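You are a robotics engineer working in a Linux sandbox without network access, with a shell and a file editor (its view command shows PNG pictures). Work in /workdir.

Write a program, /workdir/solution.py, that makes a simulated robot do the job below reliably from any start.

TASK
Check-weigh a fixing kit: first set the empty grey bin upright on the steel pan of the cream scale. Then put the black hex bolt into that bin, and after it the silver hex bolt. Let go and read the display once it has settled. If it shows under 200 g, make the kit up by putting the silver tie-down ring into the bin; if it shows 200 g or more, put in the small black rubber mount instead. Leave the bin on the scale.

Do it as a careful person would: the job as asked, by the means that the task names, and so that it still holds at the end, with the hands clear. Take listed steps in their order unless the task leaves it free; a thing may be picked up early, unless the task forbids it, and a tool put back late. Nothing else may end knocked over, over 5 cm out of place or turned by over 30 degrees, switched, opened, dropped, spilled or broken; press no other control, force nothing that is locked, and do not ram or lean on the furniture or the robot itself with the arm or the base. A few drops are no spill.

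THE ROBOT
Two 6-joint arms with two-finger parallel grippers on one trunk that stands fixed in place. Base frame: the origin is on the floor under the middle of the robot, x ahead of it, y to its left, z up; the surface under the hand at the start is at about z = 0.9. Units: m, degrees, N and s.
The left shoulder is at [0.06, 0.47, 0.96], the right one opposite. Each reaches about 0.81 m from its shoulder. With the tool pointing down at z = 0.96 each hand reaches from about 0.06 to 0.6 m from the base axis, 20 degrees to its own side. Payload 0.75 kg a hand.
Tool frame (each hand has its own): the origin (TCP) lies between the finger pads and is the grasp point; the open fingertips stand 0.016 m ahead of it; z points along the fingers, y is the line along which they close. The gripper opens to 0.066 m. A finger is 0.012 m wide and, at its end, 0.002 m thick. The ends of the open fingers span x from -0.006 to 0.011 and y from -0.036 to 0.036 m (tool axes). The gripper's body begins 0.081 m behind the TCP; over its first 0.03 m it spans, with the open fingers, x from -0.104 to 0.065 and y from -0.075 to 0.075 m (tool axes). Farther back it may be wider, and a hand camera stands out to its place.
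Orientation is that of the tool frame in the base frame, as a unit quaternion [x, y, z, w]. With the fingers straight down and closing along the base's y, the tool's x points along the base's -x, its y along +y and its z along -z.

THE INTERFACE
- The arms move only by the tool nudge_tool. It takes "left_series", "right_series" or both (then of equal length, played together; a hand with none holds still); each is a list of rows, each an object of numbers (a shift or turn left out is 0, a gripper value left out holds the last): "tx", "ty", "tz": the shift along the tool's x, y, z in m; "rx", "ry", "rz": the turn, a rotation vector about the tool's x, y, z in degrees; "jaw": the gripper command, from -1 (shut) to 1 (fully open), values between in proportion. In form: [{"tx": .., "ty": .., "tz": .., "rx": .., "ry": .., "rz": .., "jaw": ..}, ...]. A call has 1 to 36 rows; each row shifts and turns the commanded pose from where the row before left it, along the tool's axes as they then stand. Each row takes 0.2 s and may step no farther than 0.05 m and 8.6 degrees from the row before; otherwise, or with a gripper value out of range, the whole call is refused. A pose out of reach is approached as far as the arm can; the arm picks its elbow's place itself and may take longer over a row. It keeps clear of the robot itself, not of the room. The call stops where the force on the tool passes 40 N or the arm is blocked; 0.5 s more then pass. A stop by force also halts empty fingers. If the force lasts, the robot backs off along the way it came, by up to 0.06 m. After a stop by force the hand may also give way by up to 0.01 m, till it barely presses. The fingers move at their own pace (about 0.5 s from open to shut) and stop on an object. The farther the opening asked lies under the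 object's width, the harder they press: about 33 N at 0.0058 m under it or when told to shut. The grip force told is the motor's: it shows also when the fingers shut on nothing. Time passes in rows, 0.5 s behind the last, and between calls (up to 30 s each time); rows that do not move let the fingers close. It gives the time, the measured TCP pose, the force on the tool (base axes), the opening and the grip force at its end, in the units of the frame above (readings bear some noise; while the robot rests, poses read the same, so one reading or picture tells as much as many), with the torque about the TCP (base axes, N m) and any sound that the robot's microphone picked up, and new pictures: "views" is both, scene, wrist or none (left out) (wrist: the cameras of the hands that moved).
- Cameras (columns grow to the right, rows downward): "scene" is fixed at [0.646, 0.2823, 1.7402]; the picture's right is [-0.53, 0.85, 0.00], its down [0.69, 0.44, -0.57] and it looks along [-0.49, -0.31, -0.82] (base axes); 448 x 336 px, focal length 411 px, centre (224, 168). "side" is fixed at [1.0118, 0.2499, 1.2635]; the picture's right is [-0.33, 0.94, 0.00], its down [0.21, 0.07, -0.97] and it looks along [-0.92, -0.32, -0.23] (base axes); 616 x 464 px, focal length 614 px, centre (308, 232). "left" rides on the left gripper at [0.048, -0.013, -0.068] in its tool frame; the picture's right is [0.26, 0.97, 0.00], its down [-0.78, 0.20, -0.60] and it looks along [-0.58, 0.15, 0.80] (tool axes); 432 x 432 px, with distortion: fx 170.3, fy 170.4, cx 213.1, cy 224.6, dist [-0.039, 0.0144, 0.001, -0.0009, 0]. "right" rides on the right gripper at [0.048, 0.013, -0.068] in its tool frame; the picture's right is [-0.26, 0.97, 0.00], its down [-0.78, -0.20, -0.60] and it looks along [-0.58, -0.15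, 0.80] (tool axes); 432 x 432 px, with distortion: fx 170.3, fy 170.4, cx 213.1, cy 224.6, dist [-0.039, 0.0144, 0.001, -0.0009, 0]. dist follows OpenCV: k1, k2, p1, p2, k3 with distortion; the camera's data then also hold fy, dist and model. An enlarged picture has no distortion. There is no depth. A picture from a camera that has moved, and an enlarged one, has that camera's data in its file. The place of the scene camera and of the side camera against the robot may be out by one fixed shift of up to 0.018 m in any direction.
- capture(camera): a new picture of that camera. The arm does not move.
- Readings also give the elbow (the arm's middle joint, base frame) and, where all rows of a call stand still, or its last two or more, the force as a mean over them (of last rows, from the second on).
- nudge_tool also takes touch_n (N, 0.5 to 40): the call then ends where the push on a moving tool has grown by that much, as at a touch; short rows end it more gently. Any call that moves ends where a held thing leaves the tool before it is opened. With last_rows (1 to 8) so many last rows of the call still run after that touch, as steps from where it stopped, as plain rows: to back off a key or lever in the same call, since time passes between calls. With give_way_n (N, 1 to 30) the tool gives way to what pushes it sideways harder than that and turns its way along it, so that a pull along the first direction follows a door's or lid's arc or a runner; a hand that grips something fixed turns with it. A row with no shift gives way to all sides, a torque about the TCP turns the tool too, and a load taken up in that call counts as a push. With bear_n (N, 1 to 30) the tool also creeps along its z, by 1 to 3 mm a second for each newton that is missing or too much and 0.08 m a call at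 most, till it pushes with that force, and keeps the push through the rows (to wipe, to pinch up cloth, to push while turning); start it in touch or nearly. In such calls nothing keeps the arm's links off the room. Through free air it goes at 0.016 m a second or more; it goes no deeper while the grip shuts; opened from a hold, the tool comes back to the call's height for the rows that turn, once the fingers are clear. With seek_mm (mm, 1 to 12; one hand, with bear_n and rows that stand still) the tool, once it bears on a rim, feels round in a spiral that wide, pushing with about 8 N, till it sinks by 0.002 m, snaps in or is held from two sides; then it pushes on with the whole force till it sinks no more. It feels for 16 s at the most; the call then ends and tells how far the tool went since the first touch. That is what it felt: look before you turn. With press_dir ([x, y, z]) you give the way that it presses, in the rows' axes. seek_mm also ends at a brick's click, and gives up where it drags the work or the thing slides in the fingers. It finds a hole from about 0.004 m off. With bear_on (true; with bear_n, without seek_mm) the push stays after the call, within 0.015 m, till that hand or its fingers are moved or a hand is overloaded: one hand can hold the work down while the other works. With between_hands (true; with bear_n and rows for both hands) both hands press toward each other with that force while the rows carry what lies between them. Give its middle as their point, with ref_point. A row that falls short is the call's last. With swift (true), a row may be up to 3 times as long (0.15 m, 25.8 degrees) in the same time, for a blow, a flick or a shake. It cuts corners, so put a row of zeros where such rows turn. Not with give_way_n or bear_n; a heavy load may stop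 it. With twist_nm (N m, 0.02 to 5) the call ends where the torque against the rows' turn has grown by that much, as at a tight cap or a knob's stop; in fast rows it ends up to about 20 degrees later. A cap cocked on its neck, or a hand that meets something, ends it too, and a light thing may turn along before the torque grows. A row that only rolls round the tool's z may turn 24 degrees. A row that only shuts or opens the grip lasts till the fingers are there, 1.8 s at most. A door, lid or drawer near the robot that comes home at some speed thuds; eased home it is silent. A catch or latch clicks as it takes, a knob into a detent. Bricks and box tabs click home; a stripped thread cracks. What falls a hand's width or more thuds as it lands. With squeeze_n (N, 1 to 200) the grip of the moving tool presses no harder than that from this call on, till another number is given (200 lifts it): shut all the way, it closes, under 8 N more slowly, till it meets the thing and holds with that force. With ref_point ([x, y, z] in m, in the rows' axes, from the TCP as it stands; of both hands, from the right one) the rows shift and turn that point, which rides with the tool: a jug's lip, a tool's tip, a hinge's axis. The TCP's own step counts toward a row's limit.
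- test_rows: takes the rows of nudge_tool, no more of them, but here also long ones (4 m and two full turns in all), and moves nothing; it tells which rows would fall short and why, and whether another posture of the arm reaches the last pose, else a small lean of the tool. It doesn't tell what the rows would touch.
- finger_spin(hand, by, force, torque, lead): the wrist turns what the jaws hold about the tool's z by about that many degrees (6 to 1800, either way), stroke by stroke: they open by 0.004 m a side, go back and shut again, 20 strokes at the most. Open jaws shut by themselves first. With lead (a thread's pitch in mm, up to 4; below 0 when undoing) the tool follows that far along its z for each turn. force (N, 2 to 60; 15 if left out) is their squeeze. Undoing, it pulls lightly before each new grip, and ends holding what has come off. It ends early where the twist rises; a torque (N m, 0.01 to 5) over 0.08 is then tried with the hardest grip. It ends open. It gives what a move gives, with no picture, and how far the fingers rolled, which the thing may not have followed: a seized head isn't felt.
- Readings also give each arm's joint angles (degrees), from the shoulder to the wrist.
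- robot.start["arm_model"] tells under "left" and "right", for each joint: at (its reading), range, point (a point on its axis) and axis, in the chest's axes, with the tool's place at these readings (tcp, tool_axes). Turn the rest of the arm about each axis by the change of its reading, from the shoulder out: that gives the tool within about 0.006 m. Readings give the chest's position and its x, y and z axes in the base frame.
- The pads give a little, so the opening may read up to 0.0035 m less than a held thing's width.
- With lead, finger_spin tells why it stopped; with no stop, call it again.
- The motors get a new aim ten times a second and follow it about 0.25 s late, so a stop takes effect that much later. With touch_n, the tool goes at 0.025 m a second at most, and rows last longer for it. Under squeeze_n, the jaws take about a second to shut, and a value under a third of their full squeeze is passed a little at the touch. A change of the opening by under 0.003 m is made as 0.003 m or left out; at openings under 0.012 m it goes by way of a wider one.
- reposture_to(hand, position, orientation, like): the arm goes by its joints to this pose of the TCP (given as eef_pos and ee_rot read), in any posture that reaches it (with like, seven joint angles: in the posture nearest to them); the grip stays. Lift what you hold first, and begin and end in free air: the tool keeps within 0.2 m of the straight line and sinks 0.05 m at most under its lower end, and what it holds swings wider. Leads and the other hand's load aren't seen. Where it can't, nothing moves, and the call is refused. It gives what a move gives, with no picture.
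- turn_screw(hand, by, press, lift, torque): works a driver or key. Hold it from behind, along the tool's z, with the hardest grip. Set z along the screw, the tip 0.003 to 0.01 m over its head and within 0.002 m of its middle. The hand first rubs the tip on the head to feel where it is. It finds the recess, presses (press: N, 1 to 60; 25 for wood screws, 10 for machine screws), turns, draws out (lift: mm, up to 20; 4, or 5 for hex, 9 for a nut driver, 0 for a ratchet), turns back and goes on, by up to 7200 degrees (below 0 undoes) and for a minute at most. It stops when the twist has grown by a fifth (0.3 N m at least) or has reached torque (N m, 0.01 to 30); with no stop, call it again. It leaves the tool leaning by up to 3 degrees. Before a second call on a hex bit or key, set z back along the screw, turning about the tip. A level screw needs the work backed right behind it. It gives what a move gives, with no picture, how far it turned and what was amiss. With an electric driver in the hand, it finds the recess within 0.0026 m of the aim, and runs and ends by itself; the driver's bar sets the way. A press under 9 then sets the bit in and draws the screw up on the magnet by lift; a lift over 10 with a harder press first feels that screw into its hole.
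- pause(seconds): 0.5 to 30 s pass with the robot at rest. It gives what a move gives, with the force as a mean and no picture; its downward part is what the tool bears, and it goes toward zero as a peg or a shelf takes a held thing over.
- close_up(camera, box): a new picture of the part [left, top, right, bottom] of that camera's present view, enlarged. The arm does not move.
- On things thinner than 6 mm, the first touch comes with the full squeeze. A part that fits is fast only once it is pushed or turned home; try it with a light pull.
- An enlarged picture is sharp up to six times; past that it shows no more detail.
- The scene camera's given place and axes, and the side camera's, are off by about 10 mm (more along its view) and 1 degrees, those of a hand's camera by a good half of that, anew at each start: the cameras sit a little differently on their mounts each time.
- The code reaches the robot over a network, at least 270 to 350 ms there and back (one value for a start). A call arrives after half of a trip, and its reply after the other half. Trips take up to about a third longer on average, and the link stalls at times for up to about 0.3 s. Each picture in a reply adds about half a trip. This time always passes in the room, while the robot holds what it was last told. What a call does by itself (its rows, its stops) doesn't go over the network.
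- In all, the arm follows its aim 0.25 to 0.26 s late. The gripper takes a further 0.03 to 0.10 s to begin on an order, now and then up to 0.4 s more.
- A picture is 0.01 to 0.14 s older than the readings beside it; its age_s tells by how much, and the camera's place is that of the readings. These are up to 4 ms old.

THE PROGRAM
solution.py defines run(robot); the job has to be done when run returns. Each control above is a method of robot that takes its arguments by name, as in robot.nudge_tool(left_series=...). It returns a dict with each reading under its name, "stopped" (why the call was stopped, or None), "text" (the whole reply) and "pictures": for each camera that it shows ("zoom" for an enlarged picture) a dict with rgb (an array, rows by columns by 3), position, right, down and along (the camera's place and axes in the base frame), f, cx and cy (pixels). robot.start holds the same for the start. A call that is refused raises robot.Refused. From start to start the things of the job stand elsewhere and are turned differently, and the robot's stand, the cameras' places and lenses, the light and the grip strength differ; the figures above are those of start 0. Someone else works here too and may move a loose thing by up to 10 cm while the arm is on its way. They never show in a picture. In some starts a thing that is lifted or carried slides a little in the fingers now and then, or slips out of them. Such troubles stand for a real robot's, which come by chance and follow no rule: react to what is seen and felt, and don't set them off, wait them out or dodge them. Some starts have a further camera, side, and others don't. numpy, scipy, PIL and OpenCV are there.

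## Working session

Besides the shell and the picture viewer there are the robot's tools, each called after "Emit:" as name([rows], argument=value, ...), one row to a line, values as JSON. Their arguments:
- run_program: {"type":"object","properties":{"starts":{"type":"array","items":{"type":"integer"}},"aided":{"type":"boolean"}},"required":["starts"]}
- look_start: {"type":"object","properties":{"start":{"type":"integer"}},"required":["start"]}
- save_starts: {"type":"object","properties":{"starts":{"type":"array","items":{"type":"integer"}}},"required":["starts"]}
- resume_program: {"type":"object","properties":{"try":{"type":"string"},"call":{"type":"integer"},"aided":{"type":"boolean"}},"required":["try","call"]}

Start 0 reads:
time_s: 0.0
left_eef_pos: [0.2687, 0.1089, 1.136]
left_ee_rot: [0.0, 1.0, 0.004, -0.003]
left_ft_force: [-0.2, -0.2, -0.7]
left_ft_torque: [-0.02, -0.05, -0.01]
left_grip_width: 0.066
left_grasp_force: 0.0
left_joint angles: [59.9, 15.5, 0.0, 54.5, 0.2, 110.7, 59.9]
left_elbow: [0.1289, 0.3513, 1.233]
right_eef_pos: [0.2949, -0.1963, 1.1373]
right_ee_rot: [-0.001, 1.0, -0.003, -0.003]
right_ft_force: [0.1, -1.0, -0.8]
right_ft_torque: [0.0, 0.02, 0.02]
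right_grip_width: 0.066
right_grasp_force: 0.0
right_joint angles: [49.4, 2.6, 0.0, 71.9, 0.0, 106.0, 49.2]
right_elbow: [0.108, -0.414, 1.2571]
chest position: [0.0001, -0.0002, 0.9599]
chest axes: [[1.0, 0.0, 0.0], [0.0, 1.0, 0.0], [0.0, 0.0, 1.0]]
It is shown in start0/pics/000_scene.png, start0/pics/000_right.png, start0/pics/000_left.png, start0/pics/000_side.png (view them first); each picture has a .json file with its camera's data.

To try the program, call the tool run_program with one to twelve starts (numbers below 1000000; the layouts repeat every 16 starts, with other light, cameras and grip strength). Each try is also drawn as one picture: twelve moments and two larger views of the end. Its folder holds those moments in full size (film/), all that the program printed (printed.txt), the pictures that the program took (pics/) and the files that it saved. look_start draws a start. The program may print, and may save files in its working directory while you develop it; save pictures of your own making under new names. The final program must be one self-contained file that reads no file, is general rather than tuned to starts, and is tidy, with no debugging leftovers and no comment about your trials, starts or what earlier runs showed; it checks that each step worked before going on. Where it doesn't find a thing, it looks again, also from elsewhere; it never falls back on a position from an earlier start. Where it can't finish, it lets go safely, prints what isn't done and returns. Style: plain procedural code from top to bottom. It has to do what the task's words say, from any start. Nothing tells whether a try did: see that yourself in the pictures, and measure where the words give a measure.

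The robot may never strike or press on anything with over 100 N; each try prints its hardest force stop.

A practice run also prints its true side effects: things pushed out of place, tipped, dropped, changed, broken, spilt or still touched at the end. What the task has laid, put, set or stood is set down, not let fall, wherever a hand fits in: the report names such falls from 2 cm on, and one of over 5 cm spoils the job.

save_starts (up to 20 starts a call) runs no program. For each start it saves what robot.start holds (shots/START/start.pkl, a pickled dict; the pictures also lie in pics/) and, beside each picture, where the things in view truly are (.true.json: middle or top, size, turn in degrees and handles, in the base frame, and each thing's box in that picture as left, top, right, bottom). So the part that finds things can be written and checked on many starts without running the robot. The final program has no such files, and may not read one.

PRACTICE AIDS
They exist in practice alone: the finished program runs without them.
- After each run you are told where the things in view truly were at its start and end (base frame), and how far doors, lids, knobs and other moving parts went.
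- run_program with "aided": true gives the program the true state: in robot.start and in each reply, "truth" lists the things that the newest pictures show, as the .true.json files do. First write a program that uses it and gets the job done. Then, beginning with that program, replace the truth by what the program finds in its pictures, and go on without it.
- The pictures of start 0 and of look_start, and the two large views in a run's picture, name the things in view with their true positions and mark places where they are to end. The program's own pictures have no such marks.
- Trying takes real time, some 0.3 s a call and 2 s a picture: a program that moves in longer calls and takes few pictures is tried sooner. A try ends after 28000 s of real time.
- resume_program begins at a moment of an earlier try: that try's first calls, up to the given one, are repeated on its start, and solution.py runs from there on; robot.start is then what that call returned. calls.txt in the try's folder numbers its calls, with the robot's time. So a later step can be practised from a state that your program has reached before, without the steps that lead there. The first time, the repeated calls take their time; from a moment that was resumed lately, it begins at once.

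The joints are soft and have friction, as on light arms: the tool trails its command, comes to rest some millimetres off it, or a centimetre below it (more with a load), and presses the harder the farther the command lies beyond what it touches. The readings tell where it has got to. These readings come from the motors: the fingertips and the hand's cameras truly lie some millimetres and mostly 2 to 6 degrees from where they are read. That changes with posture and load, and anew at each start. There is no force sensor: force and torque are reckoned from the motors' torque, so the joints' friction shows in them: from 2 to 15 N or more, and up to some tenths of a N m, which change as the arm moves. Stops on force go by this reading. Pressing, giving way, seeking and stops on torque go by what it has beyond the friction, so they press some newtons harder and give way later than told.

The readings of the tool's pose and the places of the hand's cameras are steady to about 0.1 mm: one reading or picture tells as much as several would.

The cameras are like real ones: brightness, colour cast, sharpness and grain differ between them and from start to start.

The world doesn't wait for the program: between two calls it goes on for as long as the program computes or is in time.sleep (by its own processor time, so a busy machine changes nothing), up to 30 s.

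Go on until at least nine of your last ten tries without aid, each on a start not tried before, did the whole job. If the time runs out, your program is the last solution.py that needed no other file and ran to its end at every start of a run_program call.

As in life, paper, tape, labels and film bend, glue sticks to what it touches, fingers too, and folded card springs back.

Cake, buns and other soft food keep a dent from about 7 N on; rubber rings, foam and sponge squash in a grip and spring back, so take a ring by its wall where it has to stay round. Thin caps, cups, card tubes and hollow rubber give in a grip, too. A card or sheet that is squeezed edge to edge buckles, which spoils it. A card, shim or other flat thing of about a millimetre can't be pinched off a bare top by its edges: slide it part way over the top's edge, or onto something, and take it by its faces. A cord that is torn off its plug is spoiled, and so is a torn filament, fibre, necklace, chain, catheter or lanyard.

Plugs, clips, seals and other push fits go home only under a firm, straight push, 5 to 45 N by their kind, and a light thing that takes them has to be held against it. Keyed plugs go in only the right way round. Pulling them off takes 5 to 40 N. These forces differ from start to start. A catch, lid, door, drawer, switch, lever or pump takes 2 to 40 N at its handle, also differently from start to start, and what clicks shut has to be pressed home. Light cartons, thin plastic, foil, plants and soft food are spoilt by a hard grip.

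```bash
cd /workdir; ls -laR . | head -50; cat start0/pics/*.json; python3 -V; nproc; free -g
```

```text
.:
total 16
drwxr-xr-x  4 agent agent 4096 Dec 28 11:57 .
drwxr-xr-x 22 root  root  4096 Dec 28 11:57 ..
drwxr-xr-x  2 agent agent 4096 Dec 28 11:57 pics
drwxr-xr-x  3 agent agent 4096 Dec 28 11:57 start0

./pics:
total 8
drwxr-xr-x 2 agent agent 4096 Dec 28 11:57 .
drwxr-xr-x 4 agent agent 4096 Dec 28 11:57 ..

./start0:
total 12
drwxr-xr-x 3 agent agent 4096 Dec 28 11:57 .
drwxr-xr-x 4 agent agent 4096 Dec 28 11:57 ..
drwxr-xr-x 2 agent agent 4096 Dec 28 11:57 pics

./start0/pics:
total 1264
drwxr-xr-x 2 agent agent   4096 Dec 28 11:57 .
drwxr-xr-x 3 agent agent   4096 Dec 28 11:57 ..
-rw-r--r-- 1 agent agent    275 Jan  1  1970 000_left.json
-rw-r--r-- 1 agent agent 283890 Jan  1  1970 000_left.png
-rw-r--r-- 1 agent agent    277 Jan  1  1970 000_right.json
-rw-r--r-- 1 agent agent 256407 Jan  1  1970 000_right.png
-rw-r--r-- 1 agent agent    197 Jan  1  1970 000_scene.json
-rw-r--r-- 1 agent agent 273916 Jan  1  1970 000_scene.png
-rw-r--r-- 1 agent agent    195 Jan  1  1970 000_side.json
-rw-r--r-- 1 agent agent 448660 Jan  1  1970 000_side.png
{"position": [0.2214, 0.0971, 1.2029], "right": [-0.2541, 0.9671, 0.0126], "down": [0.7807, 0.1974, 0.5929], "along": [0.5709, 0.1604, -0.8052], "f": 170.3, "cx": 213.1, "cy": 224.6, "fy": 170.4, "dist": [-0.039, 0.0144, 0.001, -0.0009, 0], "model": "radial", "age_s": 0.082}{"position": [0.2475, -0.1837, 1.2043], "right": [0.2547, 0.967, -0.0064], "down": [0.7792, -0.2013, 0.5935], "along": [0.5727, -0.1562, -0.8048], "f": 170.3, "cx": 213.1, "cy": 224.6, "fy": 170.4, "dist": [-0.039, 0.0144, 0.001, -0.0009, 0], "model": "radial", "age_s": 0.097}{"position": [0.646, 0.2823, 1.7402], "right": [-0.5339, 0.8456, 0.0], "down":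 [0.6923, 0.4371, -0.5741], "along": [-0.4855, -0.3065, -0.8188], "f": 410.8, "cx": 224.0, "cy": 168.0, "age_s": 0.093}{"position": [1.0118, 0.2499, 1.2635], "right": [-0.327, 0.945, 0.0], "down": [0.2148, 0.0743, -0.9738], "along": [-0.9203, -0.3185, -0.2273], "f": 614.2, "cx": 308.0, "cy": 232.0, "age_s": 0.09}Python 3.13.15
2
               total        used        free      shared  buff/cache   available
Mem:               3           0           3           0           0           3
Swap:              0           0           0
```

View /workdir/start0/pics/000_scene.png

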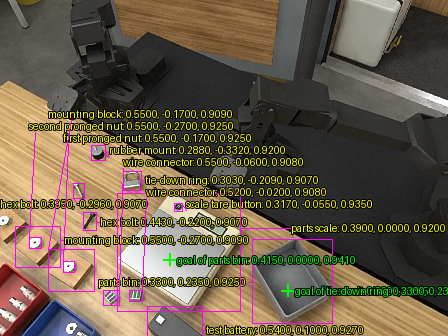

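View /workdir/start0/pics/000_side.png

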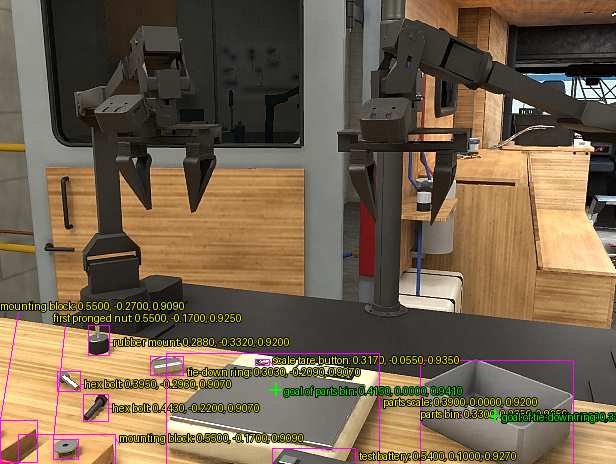

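View /workdir/start0/pics/000_left.png

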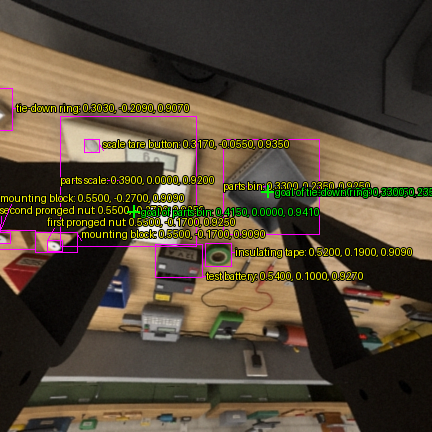

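View /workdir/start0/pics/000_right.png

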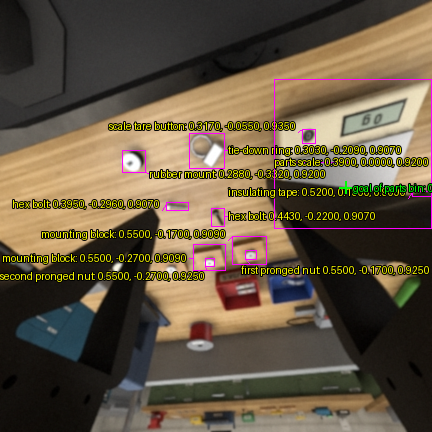

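Emit:
save_starts(starts=[0,1,2,3,4,5,6,7,8,9,10,11,12,13,14,15])

```text
shots/0: start.pkl, pics/000_scene.true.json, pics/000_right.true.json, pics/000_left.true.json, pics/000_side.true.json
shots/1: start.pkl, pics/000_scene.true.json, pics/000_right.true.json, pics/000_left.true.json, pics/000_side.true.json
shots/2: start.pkl, pics/000_scene.true.json, pics/000_right.true.json, pics/000_left.true.json, pics/000_side.true.json
shots/3: start.pkl, pics/000_scene.true.json, pics/000_right.true.json, pics/000_left.true.json, pics/000_side.true.json
shots/4: start.pkl, pics/000_scene.true.json, pics/000_right.true.json, pics/000_left.true.json, pics/000_side.true.json
shots/5: start.pkl, pics/000_scene.true.json, pics/000_right.true.json, pics/000_left.true.json, pics/000_side.true.json
shots/6: start.pkl, pics/000_scene.true.json, pics/000_right.true.json, pics/000_left.true.json, pics/000_side.true.json
shots/7: start.pkl, pics/000_scene.true.json, pics/000_right.true.json, pics/000_left.true.json, pics/000_side.true.json
shots/8: start.pkl, pics/000_scene.true.json, pics/000_right.true.json, pics/000_left.true.json, pics/000_side.true.json
shots/9: start.pkl, pics/000_scene.true.json, pics/000_right.true.json, pics/000_left.true.json, pics/000_side.true.json
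shots/10: start.pkl, pics/000_scene.true.json, pics/000_right.true.json, pics/000_left.true.json, pics/000_side.true.json
shots/11: start.pkl, pics/000_scene.true.json, pics/000_right.true.json, pics/000_left.true.json, pics/000_side.true.json
shots/12: start.pkl, pics/000_scene.true.json, pics/000_right.true.json, pics/000_left.true.json, pics/000_side.true.json
shots/13: start.pkl, pics/000_scene.true.json, pics/000_right.true.json, pics/000_left.true.json, pics/000_side.true.json
shots/14: start.pkl, pics/000_scene.true.json, pics/000_right.true.json, pics/000_left.true.json, pics/000_side.true.json
shots/15: start.pkl, pics/000_scene.true.json, pics/000_right.true.json, pics/000_left.true.json, pics/000_side.true.json
```

```bash
cd /workdir; ls shots/0 shots/0/pics; cat shots/0/pics/000_scene.true.json; echo; python3 -c "
import pickle
s=pickle.load(open('shots/0/start.pkl','rb'))
for k,v in s.items():
    if k=='pictures':
        for c,p in v.items():
            print(c,{kk:(vv if kk!='rgb' else vv.shape) for kk,vv in p.items()})
    else: print(k,v)
"; pip list 2>/dev/null
```

```text
shots/0:
pics
start.pkl

shots/0/pics:
000_left.json
000_left.png
000_left.true.json
000_right.json
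000_right.png
000_right.true.json
000_scene.json
000_scene.png
000_scene.true.json
000_side.json
000_side.png
000_side.true.json
{"time_s": 0.0, "things": [{"name": "parts bin", "centre": [0.33, 0.235, 0.925], "size": [0.11, 0.13, 0.05], "yaw": -30.0, "tilt": 0, "foot_top_z": [0.9, 0.95], "box": [252, 239, 332, 323]}, {"name": "parts scale pan", "top": [0.415, 0.0, 0.941], "size": [0.17, 0.13], "yaw": -90.0}, {"name": "hex bolt", "centre": [0.443, -0.22, 0.907], "size": [0.042, 0.015, 0.013], "yaw": 10.0, "tilt": 0, "foot_top_z": [0.9, 0.913], "box": [83, 212, 96, 230]}, {"name": "hex bolt", "centre": [0.395, -0.296, 0.907], "size": [0.042, 0.015, 0.013], "yaw": 66.0, "tilt": 0, "foot_top_z": [0.9, 0.913], "box": [73, 183, 84, 198]}, {"name": "tie-down ring", "centre": [0.303, -0.209, 0.907], "size": [0.04, 0.054, 0.015], "yaw": 132.0, "tilt": 0, "foot_top_z": [0.9, 0.915], "box": [123, 171, 141, 190]}, {"name": "rubber mount", "centre": [0.288, -0.332, 0.92], "size": [0.03, 0.03, 0.04], "yaw": -130.0, "tilt": 0, "foot_top_z": [0.9, 0.94], "box": [91, 145, 105, 160]}, {"name": "scale tare button", "centre": [0.317, -0.055, 0.935], "handles": [[0.317, -0.055, 0.936]], "moves": "slides", "axis": [0.0, 0.0, -1.0], "now": -0.0, "shut_open": [0.0, 0.002], "box": [174, 203, 182, 211]}, {"name": "parts scale", "centre": [0.39, 0.0, 0.92], "size": [0.19, 0.2, 0.041], "yaw": -90.0, "tilt": 0, "foot_top_z": [0.9, 0.941], "box": [117, 193, 240, 311]}, {"name": "first pronged nut", "centre": [0.55, -0.17, 0.925], "moves": "slides", "axis": [0.0, 0.0, -1.0], "now": 0.0, "shut_open": [0.0, 0.008], "box": [63, 261, 74, 272]}, {"name": "second pronged nut", "centre": [0.55, -0.27, 0.925], "moves": "slides", "axis": [0.0, 0.0, -1.0], "now": 0.0, "shut_open": [0.0, 0.008], "box": [29, 237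, 41, 248]}, {"name": "test battery", "centre": [0.54, 0.1, 0.927], "size": [0.098, 0.048, 0.054], "yaw": -93.0, "tilt": 0, "foot_top_z": [0.9, 0.954], "box": [147, 306, 202, 336]}, {"name": "mounting block", "centre": [0.55, -0.17, 0.909], "size": [0.07, 0.06, 0.019], "yaw": -87.0, "tilt": 0, "foot_top_z": [0.9, 0.919], "box": [48, 249, 94, 291]}, {"name": "insulating tape", "centre": [0.52, 0.19, 0.909], "size": [0.062, 0.062, 0.019], "yaw": -90.0, "tilt": 0, "foot_top_z": [0.9, 0.919]}, {"name": "mounting block", "centre": [0.55, -0.27, 0.909], "size": [0.07, 0.06, 0.019], "yaw": -92.0, "tilt": 0, "foot_top_z": [0.9, 0.919], "box": [15, 226, 60, 267]}, {"name": "wire connector", "centre": [0.52, -0.02, 0.908], "size": [0.024, 0.02, 0.015], "yaw": -60.0, "tilt": 0, "foot_top_z": [0.9, 0.915], "box": [129, 290, 142, 301]}, {"name": "wire connector", "centre": [0.55, -0.06, 0.908], "size": [0.024, 0.02, 0.015], "yaw": -100.0, "tilt": 0, "foot_top_z": [0.9, 0.915], "box": [103, 290, 119, 305]}]}
stopped None
text time_s: 0.0
left_eef_pos: [0.2687, 0.1089, 1.136]
left_ee_rot: [0.0, 1.0, 0.004, -0.003]
left_ft_force: [-0.2, -0.2, -0.7]
left_ft_torque: [-0.02, -0.05, -0.01]
left_grip_width: 0.066
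left_grasp_force: 0.0
left_joint angles: [59.9, 15.5, 0.0, 54.5, 0.2, 110.7, 59.9]
left_elbow: [0.1289, 0.3513, 1.233]
right_eef_pos: [0.2949, -0.1963, 1.1373]
right_ee_rot: [-0.001, 1.0, -0.003, -0.003]
right_ft_force: [0.1, -1.0, -0.8]
right_ft_torque: [0.0, 0.02, 0.02]
right_grip_width: 0.066
right_grasp_force: 0.0
right_joint angles: [49.4, 2.6, 0.0, 71.9, 0.0, 106.0, 49.2]
right_elbow: [0.108, -0.414, 1.2571]
chest position: [0.0001, -0.0002, 0.9599]
chest axes: [[1.0, 0.0, 0.0], [0.0, 1.0, 0.0], [0.0, 0.0, 1.0]]
time_s 0.0
left_eef_pos [0.2687, 0.1089, 1.136]
left_ee_rot [0.0, 1.0, 0.004, -0.003]
left_ft_force [-0.2, -0.2, -0.7]
left_ft_torque [-0.02, -0.05, -0.01]
left_grip_width 0.066
left_grasp_force 0.0
left_joint angles [59.9, 15.5, 0.0, 54.5, 0.2, 110.7, 59.9]
left_elbow [0.1289, 0.3513, 1.233]
right_eef_pos [0.2949, -0.1963, 1.1373]
right_ee_rot [-0.001, 1.0, -0.003, -0.003]
right_ft_force [0.1, -1.0, -0.8]
right_ft_torque [0.0, 0.02, 0.02]
right_grip_width 0.066
right_grasp_force 0.0
right_joint angles [49.4, 2.6, 0.0, 71.9, 0.0, 106.0, 49.2]
right_elbow [0.108, -0.414, 1.2571]
chest position [0.0001, -0.0002, 0.9599]
chest axes [[1.0, 0.0, 0.0], [0.0, 1.0, 0.0], [0.0, 0.0, 1.0]]
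scene {'position': array([0.646 , 0.2823, 1.7402]), 'right': array([-0.5339,  0.8456,  0.    ]), 'down': array([ 0.6923,  0.4371, -0.5741]), 'along': array([-0.4855, -0.3065, -0.8188]), 'f': 410.8, 'cx': 224.0, 'cy': 168.0, 'age_s': 0.093, 'rgb': (336, 448, 3)}
right {'position': array([ 0.2475, -0.1837,  1.2043]), 'right': array([ 0.2547,  0.967 , -0.0064]), 'down': array([ 0.7792, -0.2013,  0.5935]), 'along': array([ 0.5727, -0.1562, -0.8048]), 'f': 170.3, 'cx': 213.1, 'cy': 224.6, 'fy': 170.4, 'dist': array([-0.039 ,  0.0144,  0.001 , -0.0009,  0.    ]), 'model': 'radial', 'age_s': 0.097, 'rgb': (432, 432, 3)}
left {'position': array([0.2214, 0.0971, 1.2029]), 'right': array([-0.2541,  0.9671,  0.0126]), 'down': array([0.7807, 0.1974, 0.5929]), 'along': array([ 0.5709,  0.1604, -0.8052]), 'f': 170.3, 'cx': 213.1, 'cy': 224.6, 'fy': 170.4, 'dist': array([-0.039 ,  0.0144,  0.001 , -0.0009,  0.    ]), 'model': 'radial', 'age_s': 0.082, 'rgb': (432, 432, 3)}
side {'position': array([1.0118, 0.2499, 1.2635]), 'right': array([-0.327,  0.945,  0.   ]), 'down': array([ 0.2148,  0.0743, -0.9738]), 'along': array([-0.9203, -0.3185, -0.2273]), 'f': 614.2, 'cx': 308.0, 'cy': 232.0, 'age_s': 0.09, 'rgb': (464, 616, 3)}
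arm_model {'left': {'at': [59.91, 15.51, 0.0, 54.5, 0.15, 110.67, 59.87], 'range': [[-175.0, 175.0], [-104.0, 70.0], [0.0, 0.0], [2.0, 178.0], [-175.0, 175.0], [-105.0, 126.0], [-175.0, 175.0]], 'point': [[0.06, 0.47, -0.048], [0.06, 0.47, 0.0], [0.06, 0.47, 0.0], [0.129, 0.3509, 0.2732], [0.2232, 0.1883, 0.3415], [0.2703, 0.107, 0.3757], [0.2695, 0.108, 0.271]], 'axis': [[0.0, 0.0, -1.0], [0.8652, 0.5014, 0.0], [0.0, 0.0, 0.0], [0.8652, 0.5014, 0.0], [-0.4712, 0.8131, -0.3418], [0.8657, 0.5006, -0.0025], [0.0082, -0.0091, 0.9999]], 'slides': [False, False, False, False, False, False, False], 'tcp': [0.2688, 0.1088, 0.176], 'tool_axes': [[-1.0, 0.0008, 0.0074], [0.0008, 1.0, 0.0091], [-0.0074, 0.0091, -0.9999]]}, 'right': {'at': [49.38, 2.62, 0.0, 71.92, -0.03, 105.99, 49.21], 'range': [[-175.0, 175.0], [-104.0, 70.0], [0.0, 0.0], [2.0, 178.0], [-175.0, 175.0], [-105.0, 126.0], [-175.0, 175.0]], 'point': [[0.06, -0.47, -0.0481], [0.06, -0.47, 0.0], [0.06, -0.47, 0.0], [0.1077, -0.4144, 0.297], [0.2331, -0.2681, 0.3503], [0.2959, -0.195, 0.3769], [0.2953, -0.1957, 0.2722]], 'axis': [[0.0, 0.0, 1.0], [-0.7591, 0.651, 0.0], [0.0, 0.0, 0.0], [-0.7591, 0.651, 0.0], [0.6275, 0.7316, 0.2666], [-0.759, 0.6511, -0.0005], [-0.0056, -0.0073, -1.0]], 'slides': [False, False, False, False, False, False, False], 'tcp': [0.2949, -0.1964, 0.1772], 'tool_axes': [[-1.0, -0.0021, 0.0048], [-0.0022, 1.0, -0.0073], [-0.0048, -0.0073, -1.0]]}}
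```

```bash
cd /workdir; cat > dump.py <<'E'
import pickle,json,glob,sys
import numpy as np
for s in map(int,sys.argv[1:]):
    st=pickle.load(open(f'shots/{s}/start.pkl','rb'))
    th={}
    for f in glob.glob(f'shots/{s}/pics/*.true.json'):
        for t in json.load(open(f))['things']:
            key=(t['name'],tuple(t.get('centre',t.get('top'))))
            th[key]=t
    print('== ',s,list(st['pictures']),'L',st['left_eef_pos'],'R',st['right_eef_pos'], 'sh',st['arm_model']['left']['point'][1],st['arm_model']['right']['point'][1],st['chest position'])
    for c in ('scene','side'):
        if c in st['pictures']:
            p=st['pictures'][c]; print('   ',c,p['position'],p['along'],p['f'],p['rgb'].shape)
    for k in sorted(th):
        t=th[k]
        if t['name'] in('parts bin','parts scale pan','hex bolt','tie-down ring','rubber mount','parts scale','scale tare button'):
            print('    ',t['name'],k[1],t.get('size'),t.get('yaw'),t.get('tilt'))
    print('     others:',[(k[0],k[1][:2]) for k in sorted(th) if k[0] not in ('parts bin','parts scale pan','hex bolt','tie-down ring','rubber mount','parts scale','scale tare button')])
E
python3 dump.py 0 1 2 3 4 5 6 7 8 9 10 11 12 13 14 15; python3 -c "import cv2,scipy,numpy,PIL;print(cv2.__version__,scipy.__version__,numpy.__version__,PIL.__version__)"; python3 -c "import torch"; python3 -c "import sklearn"; python3 -c "import matplotlib"; which gcc g++ cc
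```

```text
==  0 ['scene', 'right', 'left', 'side'] L [0.2687, 0.1089, 1.136] R [0.2949, -0.1963, 1.1373] sh [0.06, 0.47, 0.0] [0.06, -0.47, 0.0] [0.0001, -0.0002, 0.9599]
    scene [0.646  0.2823 1.7402] [-0.4855 -0.3065 -0.8188] 410.8 (336, 448, 3)
    side [1.0118 0.2499 1.2635] [-0.9203 -0.3185 -0.2273] 614.2 (464, 616, 3)
     hex bolt (0.395, -0.296, 0.907) [0.042, 0.015, 0.013] 66.0 0
     hex bolt (0.443, -0.22, 0.907) [0.042, 0.015, 0.013] 10.0 0
     parts bin (0.33, 0.235, 0.925) [0.11, 0.13, 0.05] -30.0 0
     parts scale (0.39, 0.0, 0.92) [0.19, 0.2, 0.041] -90.0 0
     parts scale pan (0.415, 0.0, 0.941) [0.17, 0.13] -90.0 None
     rubber mount (0.288, -0.332, 0.92) [0.03, 0.03, 0.04] -130.0 0
     scale tare button (0.317, -0.055, 0.935) None None None
     tie-down ring (0.303, -0.209, 0.907) [0.04, 0.054, 0.015] 132.0 0
     others: [('first pronged nut', (0.55, -0.17)), ('insulating tape', (0.52, 0.19)), ('mounting block', (0.55, -0.27)), ('mounting block', (0.55, -0.17)), ('second pronged nut', (0.55, -0.27)), ('test battery', (0.54, 0.1)), ('wire connector', (0.52, -0.02)), ('wire connector', (0.55, -0.06))]
==  1 ['scene', 'right', 'left', 'side'] L [0.284, 0.0627, 1.1352] R [0.2905, -0.2035, 1.1373] sh [0.06, 0.47, 0.0] [0.06, -0.47, 0.0] [0.0001, 0.0001, 0.96]
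    scene [0.7947 0.3582 1.5681] [-0.6213 -0.427  -0.6571] 451.1 (336, 448, 3)
    side [ 1.0654 -0.0828  1.2897] [-0.9547  0.0413 -0.2947] 637.4 (464, 616, 3)
     hex bolt (0.37, -0.237, 0.907) [0.042, 0.015, 0.013] -163.0 0
     hex bolt (0.467, -0.285, 0.907) [0.042, 0.015, 0.013] 43.0 0
     parts bin (0.39, 0.194, 0.925) [0.11, 0.13, 0.05] -36.0 0
     parts scale (0.39, 0.0, 0.92) [0.19, 0.2, 0.041] -90.0 0
     parts scale pan (0.415, 0.0, 0.941) [0.17, 0.13] -90.0 None
     rubber mount (0.347, -0.334, 0.92) [0.03, 0.03, 0.04] 12.0 0
     scale tare button (0.317, -0.055, 0.935) None None None
     tie-down ring (0.363, -0.155, 0.907) [0.04, 0.054, 0.015] -37.0 0
     others: [('first pronged nut', (0.55, -0.17)), ('insulating tape', (0.52, 0.19)), ('mounting block', (0.55, -0.27)), ('mounting block', (0.55, -0.17)), ('second pronged nut', (0.55, -0.27)), ('test battery', (0.54, 0.1)), ('wire connector', (0.52, -0.02)), ('wire connector', (0.55, -0.06))]
==  2 ['scene', 'right', 'left', 'side'] L [0.2586, 0.1324, 1.1371] R [0.2697, -0.1063, 1.1363] sh [0.06, 0.47, 0.0] [0.06, -0.47, 0.0] [0.0, -0.0002, 0.96]
    scene [1.0586 0.2843 1.5051] [-0.8121 -0.2429 -0.5306] 438.6 (336, 448, 3)
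    side [ 1.104  -0.2672  1.2267] [-0.9005  0.3709 -0.2269] 637.4 (464, 616, 3)
     hex bolt (0.477, -0.101, 0.907) [0.042, 0.015, 0.013] -111.0 0
     hex bolt (0.493, -0.256, 0.907) [0.042, 0.015, 0.013] 150.0 0
     parts bin (0.419, 0.357, 0.925) [0.11, 0.13, 0.05] -35.0 0
     parts scale (0.44, 0.05, 0.92) [0.19, 0.2, 0.041] -90.0 0
     parts scale pan (0.465, 0.05, 0.941) [0.17, 0.13] -90.0 None
     rubber mount (0.41, -0.192, 0.92) [0.03, 0.03, 0.04] -97.0 0
     scale tare button (0.367, -0.005, 0.935) None None None
     tie-down ring (0.389, -0.12, 0.907) [0.04, 0.054, 0.015] 145.0 0
     others: [('first pronged nut', (0.6, -0.12)), ('insulating tape', (0.57, 0.24)), ('mounting block', (0.6, -0.22)), ('mounting block', (0.6, -0.12)), ('second pronged nut', (0.6, -0.22)), ('test battery', (0.59, 0.15)), ('wire connector', (0.57, 0.03)), ('wire connector', (0.6, -0.01))]
==  3 ['scene', 'right', 'left', 'side'] L [0.2636, 0.1224, 1.1366] R [0.3065, -0.178, 1.1365] sh [0.06, 0.47, 0.0] [0.06, -0.47, 0.0] [-0.0, -0.0, 0.9601]
    scene [ 0.8751 -0.4641  1.5488] [-0.5983  0.4888 -0.6349] 338.1 (336, 448, 3)
    side [1.0869 0.2068 1.4189] [-0.8705 -0.2589 -0.4185] 554.5 (464, 616, 3)
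     hex bolt (0.432, -0.204, 0.907) [0.042, 0.015, 0.013] 33.0 0
     hex bolt (0.536, -0.3, 0.907) [0.042, 0.015, 0.013] -44.0 0
     parts bin (0.363, 0.296, 0.925) [0.11, 0.13, 0.05] -125.0 0
     parts scale (0.44, 0.0, 0.92) [0.19, 0.2, 0.041] -90.0 0
     parts scale pan (0.465, 0.0, 0.941) [0.17, 0.13] -90.0 None
     rubber mount (0.376, -0.343, 0.92) [0.03, 0.03, 0.04] -132.0 0
     scale tare button (0.367, -0.055, 0.935) None None None
     tie-down ring (0.311, -0.199, 0.907) [0.04, 0.054, 0.015] 131.0 0
     others: [('first pronged nut', (0.6, -0.17)), ('insulating tape', (0.57, 0.19)), ('mounting block', (0.6, -0.27)), ('mounting block', (0.6, -0.17)), ('second pronged nut', (0.6, -0.27)), ('test battery', (0.59, 0.1)), ('wire connector', (0.57, -0.02)), ('wire connector', (0.6, -0.06))]
==  4 ['scene', 'right', 'left', 'side'] L [0.3006, 0.4698, 1.158] R [0.295, -0.1963, 1.1367] sh [0.06, 0.47, 0.0] [0.06, -0.47, 0.0] [0.0001, -0.0, 0.9601]
    scene [ 0.7816 -0.7051  1.5452] [-0.4625  0.6427 -0.6107] 317.8 (336, 448, 3)
    side [ 1.2049 -0.3515  1.2818] [-0.912   0.3049 -0.2744] 570.4 (464, 616, 3)
     hex bolt (0.514, -0.357, 0.907) [0.042, 0.015, 0.013] -45.0 0
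     hex bolt (0.526, -0.435, 0.907) [0.042, 0.015, 0.013] 156.0 0
     parts bin (0.406, 0.316, 0.925) [0.11, 0.13, 0.05] -85.0 0
     parts scale (0.44, -0.05, 0.92) [0.19, 0.2, 0.041] -90.0 0
     parts scale pan (0.465, -0.05, 0.941) [0.17, 0.13] -90.0 None
     rubber mount (0.31, -0.42, 0.92) [0.03, 0.03, 0.04] 50.0 0
     scale tare button (0.367, -0.105, 0.935) None None None
     tie-down ring (0.376, -0.225, 0.907) [0.04, 0.054, 0.015] 51.0 0
     others: [('first pronged nut', (0.6, -0.22)), ('mounting block', (0.6, -0.32)), ('mounting block', (0.6, -0.22)), ('second pronged nut', (0.6, -0.32)), ('strip fuse', (0.57, 0.42)), ('strip fuse', (0.61, 0.42)), ('wire connector', (0.57, -0.07)), ('wire connector', (0.6, -0.11))]
==  5 ['scene', 'right', 'left', 'side'] L [0.2759, 0.09, 1.1358] R [0.2607, -0.1272, 1.1365] sh [0.06, 0.47, 0.0] [0.06, -0.47, 0.0] [0.0001, -0.0002, 0.96]
    scene [ 0.7696 -0.338   1.6696] [-0.5033  0.3815 -0.7754] 358.6 (336, 448, 3)
    side [ 0.597  -0.7363  1.2848] [-0.3911  0.855  -0.3407] 536.0 (464, 616, 3)
     hex bolt (0.306, -0.327, 0.907) [0.042, 0.015, 0.013] -59.0 0
     hex bolt (0.474, -0.279, 0.907) [0.042, 0.015, 0.013] 38.0 0
     parts bin (0.376, 0.282, 0.925) [0.11, 0.13, 0.05] 174.0 0
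     parts scale (0.39, 0.0, 0.92) [0.19, 0.2, 0.041] -90.0 0
     parts scale pan (0.415, 0.0, 0.941) [0.17, 0.13] -90.0 None
     rubber mount (0.358, -0.264, 0.92) [0.03, 0.03, 0.04] 175.0 0
     scale tare button (0.317, -0.055, 0.935) None None None
     tie-down ring (0.333, -0.16, 0.907) [0.04, 0.054, 0.015] 64.0 0
     others: [('first pronged nut', (0.55, -0.17)), ('insulating tape', (0.52, 0.19)), ('mounting block', (0.55, -0.27)), ('mounting block', (0.55, -0.17)), ('second pronged nut', (0.55, -0.27)), ('test battery', (0.54, 0.1)), ('wire connector', (0.52, -0.02)), ('wire connector', (0.55, -0.06))]
==  6 ['scene', 'right', 'left', 'side'] L [0.3118, 0.1692, 1.1361] R [0.271, -0.1033, 1.1362] sh [0.06, 0.47, 0.0] [0.06, -0.47, 0.0] [0.0, 0.0, 0.9603]
    scene [0.9733 0.2225 1.4898] [-0.7855 -0.2655 -0.559 ] 461.6 (336, 448, 3)
    side [ 0.8418 -0.9664  1.5122] [-0.441   0.8017 -0.4035] 637.4 (464, 616, 3)
     hex bolt (0.436, -0.084, 0.907) [0.042, 0.015, 0.013] -106.0 0
     hex bolt (0.491, -0.168, 0.907) [0.042, 0.015, 0.013] -35.0 0
     parts bin (0.423, 0.256, 0.925) [0.11, 0.13, 0.05] -169.0 0
     parts scale (0.44, 0.05, 0.92) [0.19, 0.2, 0.041] -90.0 0
     parts scale pan (0.465, 0.05, 0.941) [0.17, 0.13] -90.0 None
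     rubber mount (0.334, -0.36, 0.92) [0.03, 0.03, 0.04] 146.0 0
     scale tare button (0.367, -0.005, 0.935) None None None
     tie-down ring (0.347, -0.088, 0.907) [0.04, 0.054, 0.015] 69.0 0
     others: [('first pronged nut', (0.6, -0.12)), ('insulating tape', (0.57, 0.24)), ('mounting block', (0.6, -0.12)), ('second pronged nut', (0.6, -0.22)), ('test battery', (0.59, 0.15)), ('test battery', (0.665, 0.15)), ('wire connector', (0.57, 0.03)), ('wire connector', (0.6, -0.01))]
==  7 ['scene', 'right', 'left', 'side'] L [0.267, 0.1141, 1.1367] R [0.2626, -0.1227, 1.1361] sh [0.06, 0.47, 0.0] [0.06, -0.47, 0.0] [0.0, -0.0, 0.9599]
    scene [ 0.8471 -0.4129  1.4976] [-0.6564  0.4721 -0.5885] 369.1 (336, 448, 3)
    side [ 1.4244 -0.0467  1.3216] [-0.9734  0.053  -0.2228] 637.4 (464, 616, 3)
     hex bolt (0.34, -0.247, 0.907) [0.042, 0.015, 0.013] 105.0 0
     hex bolt (0.453, -0.272, 0.907) [0.042, 0.015, 0.013] -1.0 0
     parts bin (0.38, 0.298, 0.925) [0.11, 0.13, 0.05] -136.0 0
     parts scale (0.39, 0.0, 0.92) [0.19, 0.2, 0.041] -90.0 0
     parts scale pan (0.415, 0.0, 0.941) [0.17, 0.13] -90.0 None
     rubber mount (0.24, -0.33, 0.92) [0.03, 0.03, 0.04] -149.0 0
     scale tare button (0.317, -0.055, 0.935) None None None
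     tie-down ring (0.336, -0.144, 0.907) [0.04, 0.054, 0.015] -155.0 0
     others: [('first pronged nut', (0.55, -0.17)), ('insulating tape', (0.52, 0.19)), ('mounting block', (0.55, -0.27)), ('mounting block', (0.55, -0.17)), ('second pronged nut', (0.55, -0.27)), ('test battery', (0.54, 0.1)), ('wire connector', (0.52, -0.02)), ('wire connector', (0.55, -0.06))]
==  8 ['scene', 'right', 'left', 'side'] L [0.2647, 0.1183, 1.137] R [0.2796, -0.0784, 1.1359] sh [0.06, 0.47, 0.0] [0.06, -0.47, 0.0] [-0.0, -0.0001, 0.9599]
    scene [0.91   0.0337 1.6536] [-0.6768  0.0366 -0.7352] 434.4 (336, 448, 3)
    side [ 0.9014 -0.482   1.3155] [-0.6898  0.6232 -0.3685] 547.9 (464, 616, 3)
     hex bolt (0.44, -0.269, 0.907) [0.042, 0.015, 0.013] 32.0 0
     hex bolt (0.534, -0.154, 0.907) [0.042, 0.015, 0.013] 25.0 0
     parts bin (0.427, 0.315, 0.925) [0.11, 0.13, 0.05] 90.0 0
     parts scale (0.44, 0.05, 0.92) [0.19, 0.2, 0.041] -90.0 0
     parts scale pan (0.465, 0.05, 0.941) [0.17, 0.13] -90.0 None
     rubber mount (0.433, -0.186, 0.92) [0.03, 0.03, 0.04] 4.0 0
     scale tare button (0.367, -0.005, 0.935) None None None
     tie-down ring (0.309, -0.122, 0.907) [0.04, 0.054, 0.015] 170.0 0
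     others: [('first pronged nut', (0.6, -0.12)), ('insulating tape', (0.57, 0.24)), ('mounting block', (0.6, -0.22)), ('mounting block', (0.6, -0.12)), ('second pronged nut', (0.6, -0.22)), ('test battery', (0.59, 0.15)), ('wire connector', (0.57, 0.03)), ('wire connector', (0.6, -0.01))]
==  9 ['scene', 'right', 'left', 'side'] L [0.2797, 0.0797, 1.1357] R [0.3078, -0.1743, 1.1362] sh [0.06, 0.47, 0.0] [0.06, -0.47, 0.0] [-0.0001, 0.0, 0.96]
    scene [ 0.9497 -0.2843  1.527 ] [-0.7751  0.2824 -0.5652] 438.3 (336, 448, 3)
    side [-0.4407 -0.4673  1.3154] [ 0.7924  0.5173 -0.3231] 535.3 (464, 616, 3)
     hex bolt (0.39, -0.343, 0.907) [0.042, 0.015, 0.013] -70.0 0
     hex bolt (0.396, -0.154, 0.907) [0.042, 0.015, 0.013] -142.0 0
     parts bin (0.316, 0.308, 0.925) [0.11, 0.13, 0.05] 97.0 0
     parts scale (0.39, 0.0, 0.92) [0.19, 0.2, 0.041] -90.0 0
     parts scale pan (0.415, 0.0, 0.941) [0.17, 0.13] -90.0 None
     rubber mount (0.278, -0.393, 0.92) [0.03, 0.03, 0.04] 88.0 0
     scale tare button (0.317, -0.055, 0.935) None None None
     tie-down ring (0.281, -0.19, 0.907) [0.04, 0.054, 0.015] -20.0 0
     others: [('first pronged nut', (0.55, -0.17)), ('insulating tape', (0.52, 0.19)), ('mounting block', (0.55, -0.27)), ('mounting block', (0.55, -0.17)), ('second pronged nut', (0.55, -0.27)), ('test battery', (0.54, 0.1)), ('wire connector', (0.52, -0.02)), ('wire connector', (0.55, -0.06))]
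==  10 ['scene', 'right', 'left', 'side'] L [0.2775, 0.0847, 1.1354] R [0.2986, -0.1919, 1.1658] sh [0.06, 0.47, 0.0] [0.06, -0.47, 0.0] [-0.0, -0.0001, 0.96]
    scene [0.584  0.5448 1.6091] [-0.397  -0.6103 -0.6855] 441.5 (336, 448, 3)
    side [1.0259 0.2853 1.2289] [-0.9063 -0.3858 -0.1727] 618.5 (464, 616, 3)
     hex bolt (0.401, -0.253, 0.907) [0.042, 0.015, 0.013] 138.0 0
     hex bolt (0.463, -0.283, 0.907) [0.042, 0.015, 0.013] -93.0 0
     parts bin (0.339, 0.215, 0.925) [0.11, 0.13, 0.05] -69.0 0
     parts scale (0.39, 0.0, 0.92) [0.19, 0.2, 0.041] -90.0 0
     parts scale pan (0.415, 0.0, 0.941) [0.17, 0.13] -90.0 None
     rubber mount (0.254, -0.237, 0.92) [0.03, 0.03, 0.04] -89.0 0
     scale tare button (0.317, -0.055, 0.935) None None None
     tie-down ring (0.315, -0.198, 0.907) [0.04, 0.054, 0.015] 26.0 0
     others: [('first pronged nut', (0.55, -0.17)), ('insulating tape', (0.52, 0.19)), ('mounting block', (0.55, -0.27)), ('mounting block', (0.55, -0.17)), ('second pronged nut', (0.55, -0.27)), ('test battery', (0.54, 0.1)), ('wire connector', (0.52, -0.02)), ('wire connector', (0.55, -0.06))]
==  11 ['scene', 'right', 'left', 'side'] L [0.2677, 0.112, 1.1358] R [0.3119, -0.1681, 1.1361] sh [0.06, 0.47, 0.0] [0.06, -0.47, 0.0] [0.0, 0.0, 0.96]
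    scene [0.828  0.3052 1.4959] [-0.7188 -0.3702 -0.5884] 461.6 (336, 448, 3)
    side [ 0.9353 -0.4247  1.2577] [-0.8642  0.4313 -0.2591] 637.4 (464, 616, 3)
     hex bolt (0.39, -0.15, 0.907) [0.042, 0.015, 0.013] -108.0 0
     hex bolt (0.434, -0.148, 0.907) [0.042, 0.015, 0.013] -86.0 0
     parts bin (0.357, 0.202, 0.925) [0.11, 0.13, 0.05] 108.0 0
     parts scale (0.39, 0.0, 0.92) [0.19, 0.2, 0.041] -90.0 0
     parts scale pan (0.415, 0.0, 0.941) [0.17, 0.13] -90.0 None
     rubber mount (0.26, -0.372, 0.92) [0.03, 0.03, 0.04] -63.0 0
     scale tare button (0.317, -0.055, 0.935) None None None
     tie-down ring (0.284, -0.176, 0.907) [0.04, 0.054, 0.015] 127.0 0
     others: [('first pronged nut', (0.55, -0.17)), ('insulating tape', (0.52, 0.19)), ('mounting block', (0.55, -0.27)), ('mounting block', (0.55, -0.17)), ('second pronged nut', (0.55, -0.27)), ('test battery', (0.54, 0.1)), ('wire connector', (0.52, -0.02)), ('wire connector', (0.55, -0.06))]
==  12 ['scene', 'right', 'left', 'side'] L [0.2856, 0.0551, 1.1349] R [0.3195, -0.2702, 1.1375] sh [0.06, 0.47, 0.0] [0.06, -0.47, 0.0] [0.0, -0.0, 0.96]
    scene [0.8296 0.3733 1.6036] [-0.6533 -0.3674 -0.662 ] 400.2 (336, 448, 3)
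    side [ 0.9896 -0.366   1.42  ] [-0.8166  0.3614 -0.4499] 576.0 (464, 616, 3)
     hex bolt (0.355, -0.423, 0.907) [0.042, 0.015, 0.013] 22.0 0
     hex bolt (0.387, -0.346, 0.907) [0.042, 0.015, 0.013] 96.0 0
     parts bin (0.396, 0.277, 0.925) [0.11, 0.13, 0.05] 161.0 0
     parts scale (0.39, -0.05, 0.92) [0.19, 0.2, 0.041] -90.0 0
     parts scale pan (0.415, -0.05, 0.941) [0.17, 0.13] -90.0 None
     rubber mount (0.288, -0.316, 0.92) [0.03, 0.03, 0.04] 8.0 0
     scale tare button (0.317, -0.105, 0.935) None None None
     tie-down ring (0.25, -0.243, 0.907) [0.04, 0.054, 0.015] -150.0 0
     others: [('first pronged nut', (0.55, -0.22)), ('insulating tape', (0.52, 0.14)), ('mounting block', (0.55, -0.32)), ('mounting block', (0.55, -0.22)), ('second pronged nut', (0.55, -0.32)), ('test battery', (0.54, 0.05)), ('third pronged nut', (0.55, -0.42)), ('wire connector', (0.52, -0.07))]
==  13 ['scene', 'right', 'left', 'side'] L [0.3104, 0.1716, 1.1368] R [0.2843, -0.0596, 1.1356] sh [0.06, 0.47, 0.0] [0.06, -0.47, 0.0] [-0.0001, -0.0, 0.9602]
    scene [0.6849 0.4914 1.7454] [-0.432  -0.4394 -0.7876] 440.3 (336, 448, 3)
    side [ 0.7949 -0.9275  1.5591] [-0.4292  0.7846 -0.4474] 637.4 (464, 616, 3)
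     hex bolt (0.368, -0.258, 0.907) [0.042, 0.015, 0.013] -7.0 0
     hex bolt (0.427, -0.154, 0.907) [0.042, 0.015, 0.013] -116.0 0
     parts bin (0.392, 0.356, 0.925) [0.11, 0.13, 0.05] 17.0 0
     parts scale (0.44, 0.05, 0.92) [0.19, 0.2, 0.041] -90.0 0
     parts scale pan (0.465, 0.05, 0.941) [0.17, 0.13] -90.0 None
     rubber mount (0.501, -0.264, 0.92) [0.03, 0.03, 0.04] 92.0 0
     scale tare button (0.367, -0.005, 0.935) None None None
     tie-down ring (0.298, -0.086, 0.907) [0.04, 0.054, 0.015] -171.0 0
     others: [('first pronged nut', (0.6, -0.12)), ('insulating tape', (0.57, 0.24)), ('mounting block', (0.6, -0.12)), ('second pronged nut', (0.6, -0.22)), ('test battery', (0.59, 0.15)), ('test battery', (0.665, 0.15)), ('wire connector', (0.57, 0.03)), ('wire connector', (0.6, -0.01))]
==  14 ['scene', 'right', 'left', 'side'] L [0.2805, 0.076, 1.1353] R [0.2696, -0.1079, 1.1359] sh [0.06, 0.47, 0.0] [0.06, -0.47, 0.0] [0.0, -0.0001, 0.9599]
    scene [ 0.7192 -0.6133  1.5064] [-0.4878  0.6384 -0.5954] 336.5 (336, 448, 3)
    side [ 1.0814 -0.233   1.2231] [-0.948   0.2359 -0.2138] 594.2 (464, 616, 3)
     hex bolt (0.311, -0.235, 0.907) [0.042, 0.015, 0.013] -58.0 0
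     hex bolt (0.453, -0.349, 0.907) [0.042, 0.015, 0.013] 1.0 0
     parts bin (0.395, 0.276, 0.925) [0.11, 0.13, 0.05] 31.0 0
     parts scale (0.39, 0.0, 0.92) [0.19, 0.2, 0.041] -90.0 0
     parts scale pan (0.415, 0.0, 0.941) [0.17, 0.13] -90.0 None
     rubber mount (0.367, -0.213, 0.92) [0.03, 0.03, 0.04] 142.0 0
     scale tare button (0.317, -0.055, 0.935) None None None
     tie-down ring (0.252, -0.134, 0.907) [0.04, 0.054, 0.015] -4.0 0
     others: [('first pronged nut', (0.55, -0.17)), ('insulating tape', (0.52, 0.19)), ('mounting block', (0.55, -0.17)), ('second pronged nut', (0.55, -0.27)), ('test battery', (0.54, 0.1)), ('test battery', (0.615, 0.1)), ('wire connector', (0.52, -0.02)), ('wire connector', (0.55, -0.06))]
==  15 ['scene', 'right', 'left', 'side'] L [0.2622, 0.1248, 1.1364] R [0.2764, -0.0879, 1.136] sh [0.06, 0.47, 0.0] [0.06, -0.47, 0.0] [0.0001, 0.0, 0.96]
    scene [0.9277 0.164  1.668 ] [-0.7018 -0.1399 -0.6985] 403.6 (336, 448, 3)
    side [1.4557 0.2769 1.3614] [-0.9503 -0.189  -0.2475] 637.4 (464, 616, 3)
     hex bolt (0.352, -0.24, 0.907) [0.042, 0.015, 0.013] -67.0 0
     hex bolt (0.525, -0.232, 0.907) [0.042, 0.015, 0.013] -55.0 0
     parts bin (0.391, 0.353, 0.925) [0.11, 0.13, 0.05] -22.0 0
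     parts scale (0.44, 0.05, 0.92) [0.19, 0.2, 0.041] -90.0 0
     parts scale pan (0.465, 0.05, 0.941) [0.17, 0.13] -90.0 None
     rubber mount (0.448, -0.281, 0.92) [0.03, 0.03, 0.04] -60.0 0
     scale tare button (0.367, -0.005, 0.935) None None None
     tie-down ring (0.293, -0.055, 0.907) [0.04, 0.054, 0.015] 169.0 0
     others: [('first pronged nut', (0.6, -0.12)), ('insulating tape', (0.57, 0.24)), ('mounting block', (0.6, -0.22)), ('mounting block', (0.6, -0.12)), ('second pronged nut', (0.6, -0.22)), ('test battery', (0.59, 0.15)), ('wire connector', (0.57, 0.03)), ('wire connector', (0.6, -0.01))]
4.12.0 1.16.1 2.3.5 12.3.0Traceback (most recent call last):
  File "<string>", line 1, in <module>
    import torch
ModuleNotFoundError: No module named 'torch'
Traceback (most recent call last):
  File "<string>", line 1, in <module>
    import sklearn
ModuleNotFoundError: No module named 'sklearn'
Traceback (most recent call last):
  File "<string>", line 1, in <module>
    import matplotlib
ModuleNotFoundError: No module named 'matplotlib'
which: no gcc in (/usr/local/sbin:/usr/local/bin:/usr/sbin:/usr/bin:/sbin:/bin)
which: no g++ in (/usr/local/sbin:/usr/local/bin:/usr/sbin:/usr/bin:/sbin:/bin)
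which: no cc in (/usr/local/sbin:/usr/local/bin:/usr/sbin:/usr/bin:/sbin:/bin)
```

```bash
cd /workdir; mkdir -p tmp; cat > mont.py <<'E'
import sys,cv2,numpy as np
def mont(ims,cols,out,labels=None,scale=1):
    ims=[cv2.resize(i,None,fx=scale,fy=scale,interpolation=cv2.INTER_CUBIC if scale>1 else cv2.INTER_AREA) if scale!=1 else i.copy() for i in ims]
    h=max(i.shape[0] for i in ims);w=max(i.shape[1] for i in ims)
    rows=(len(ims)+cols-1)//cols
    M=np.zeros((rows*h,cols*w,3),np.uint8)
    for k,i in enumerate(ims):
        if i.ndim==2: i=cv2.cvtColor(i,cv2.COLOR_GRAY2BGR)
        if labels: cv2.putText(i,str(labels[k]),(3,14),0,0.5,(0,255,255),1)
        M[k//cols*h:k//cols*h+i.shape[0],k%cols*w:k%cols*w+i.shape[1]]=i
    cv2.imwrite(out,M)
if __name__=='__main__':
    out,cols,scale=sys.argv[1],int(sys.argv[2]),float(sys.argv[3])
    fs=sys.argv[4:]
    mont([cv2.imread(f) for f in fs],cols,out,[f[-28:] for f in fs],scale)
E
python3 mont.py tmp/a.png 4 1 shots/{0..15}/pics/000_scene.png; python3 mont.py tmp/b.png 4 1 shots/{0..15}/pics/000_right.png
```

```text
(no output)
```

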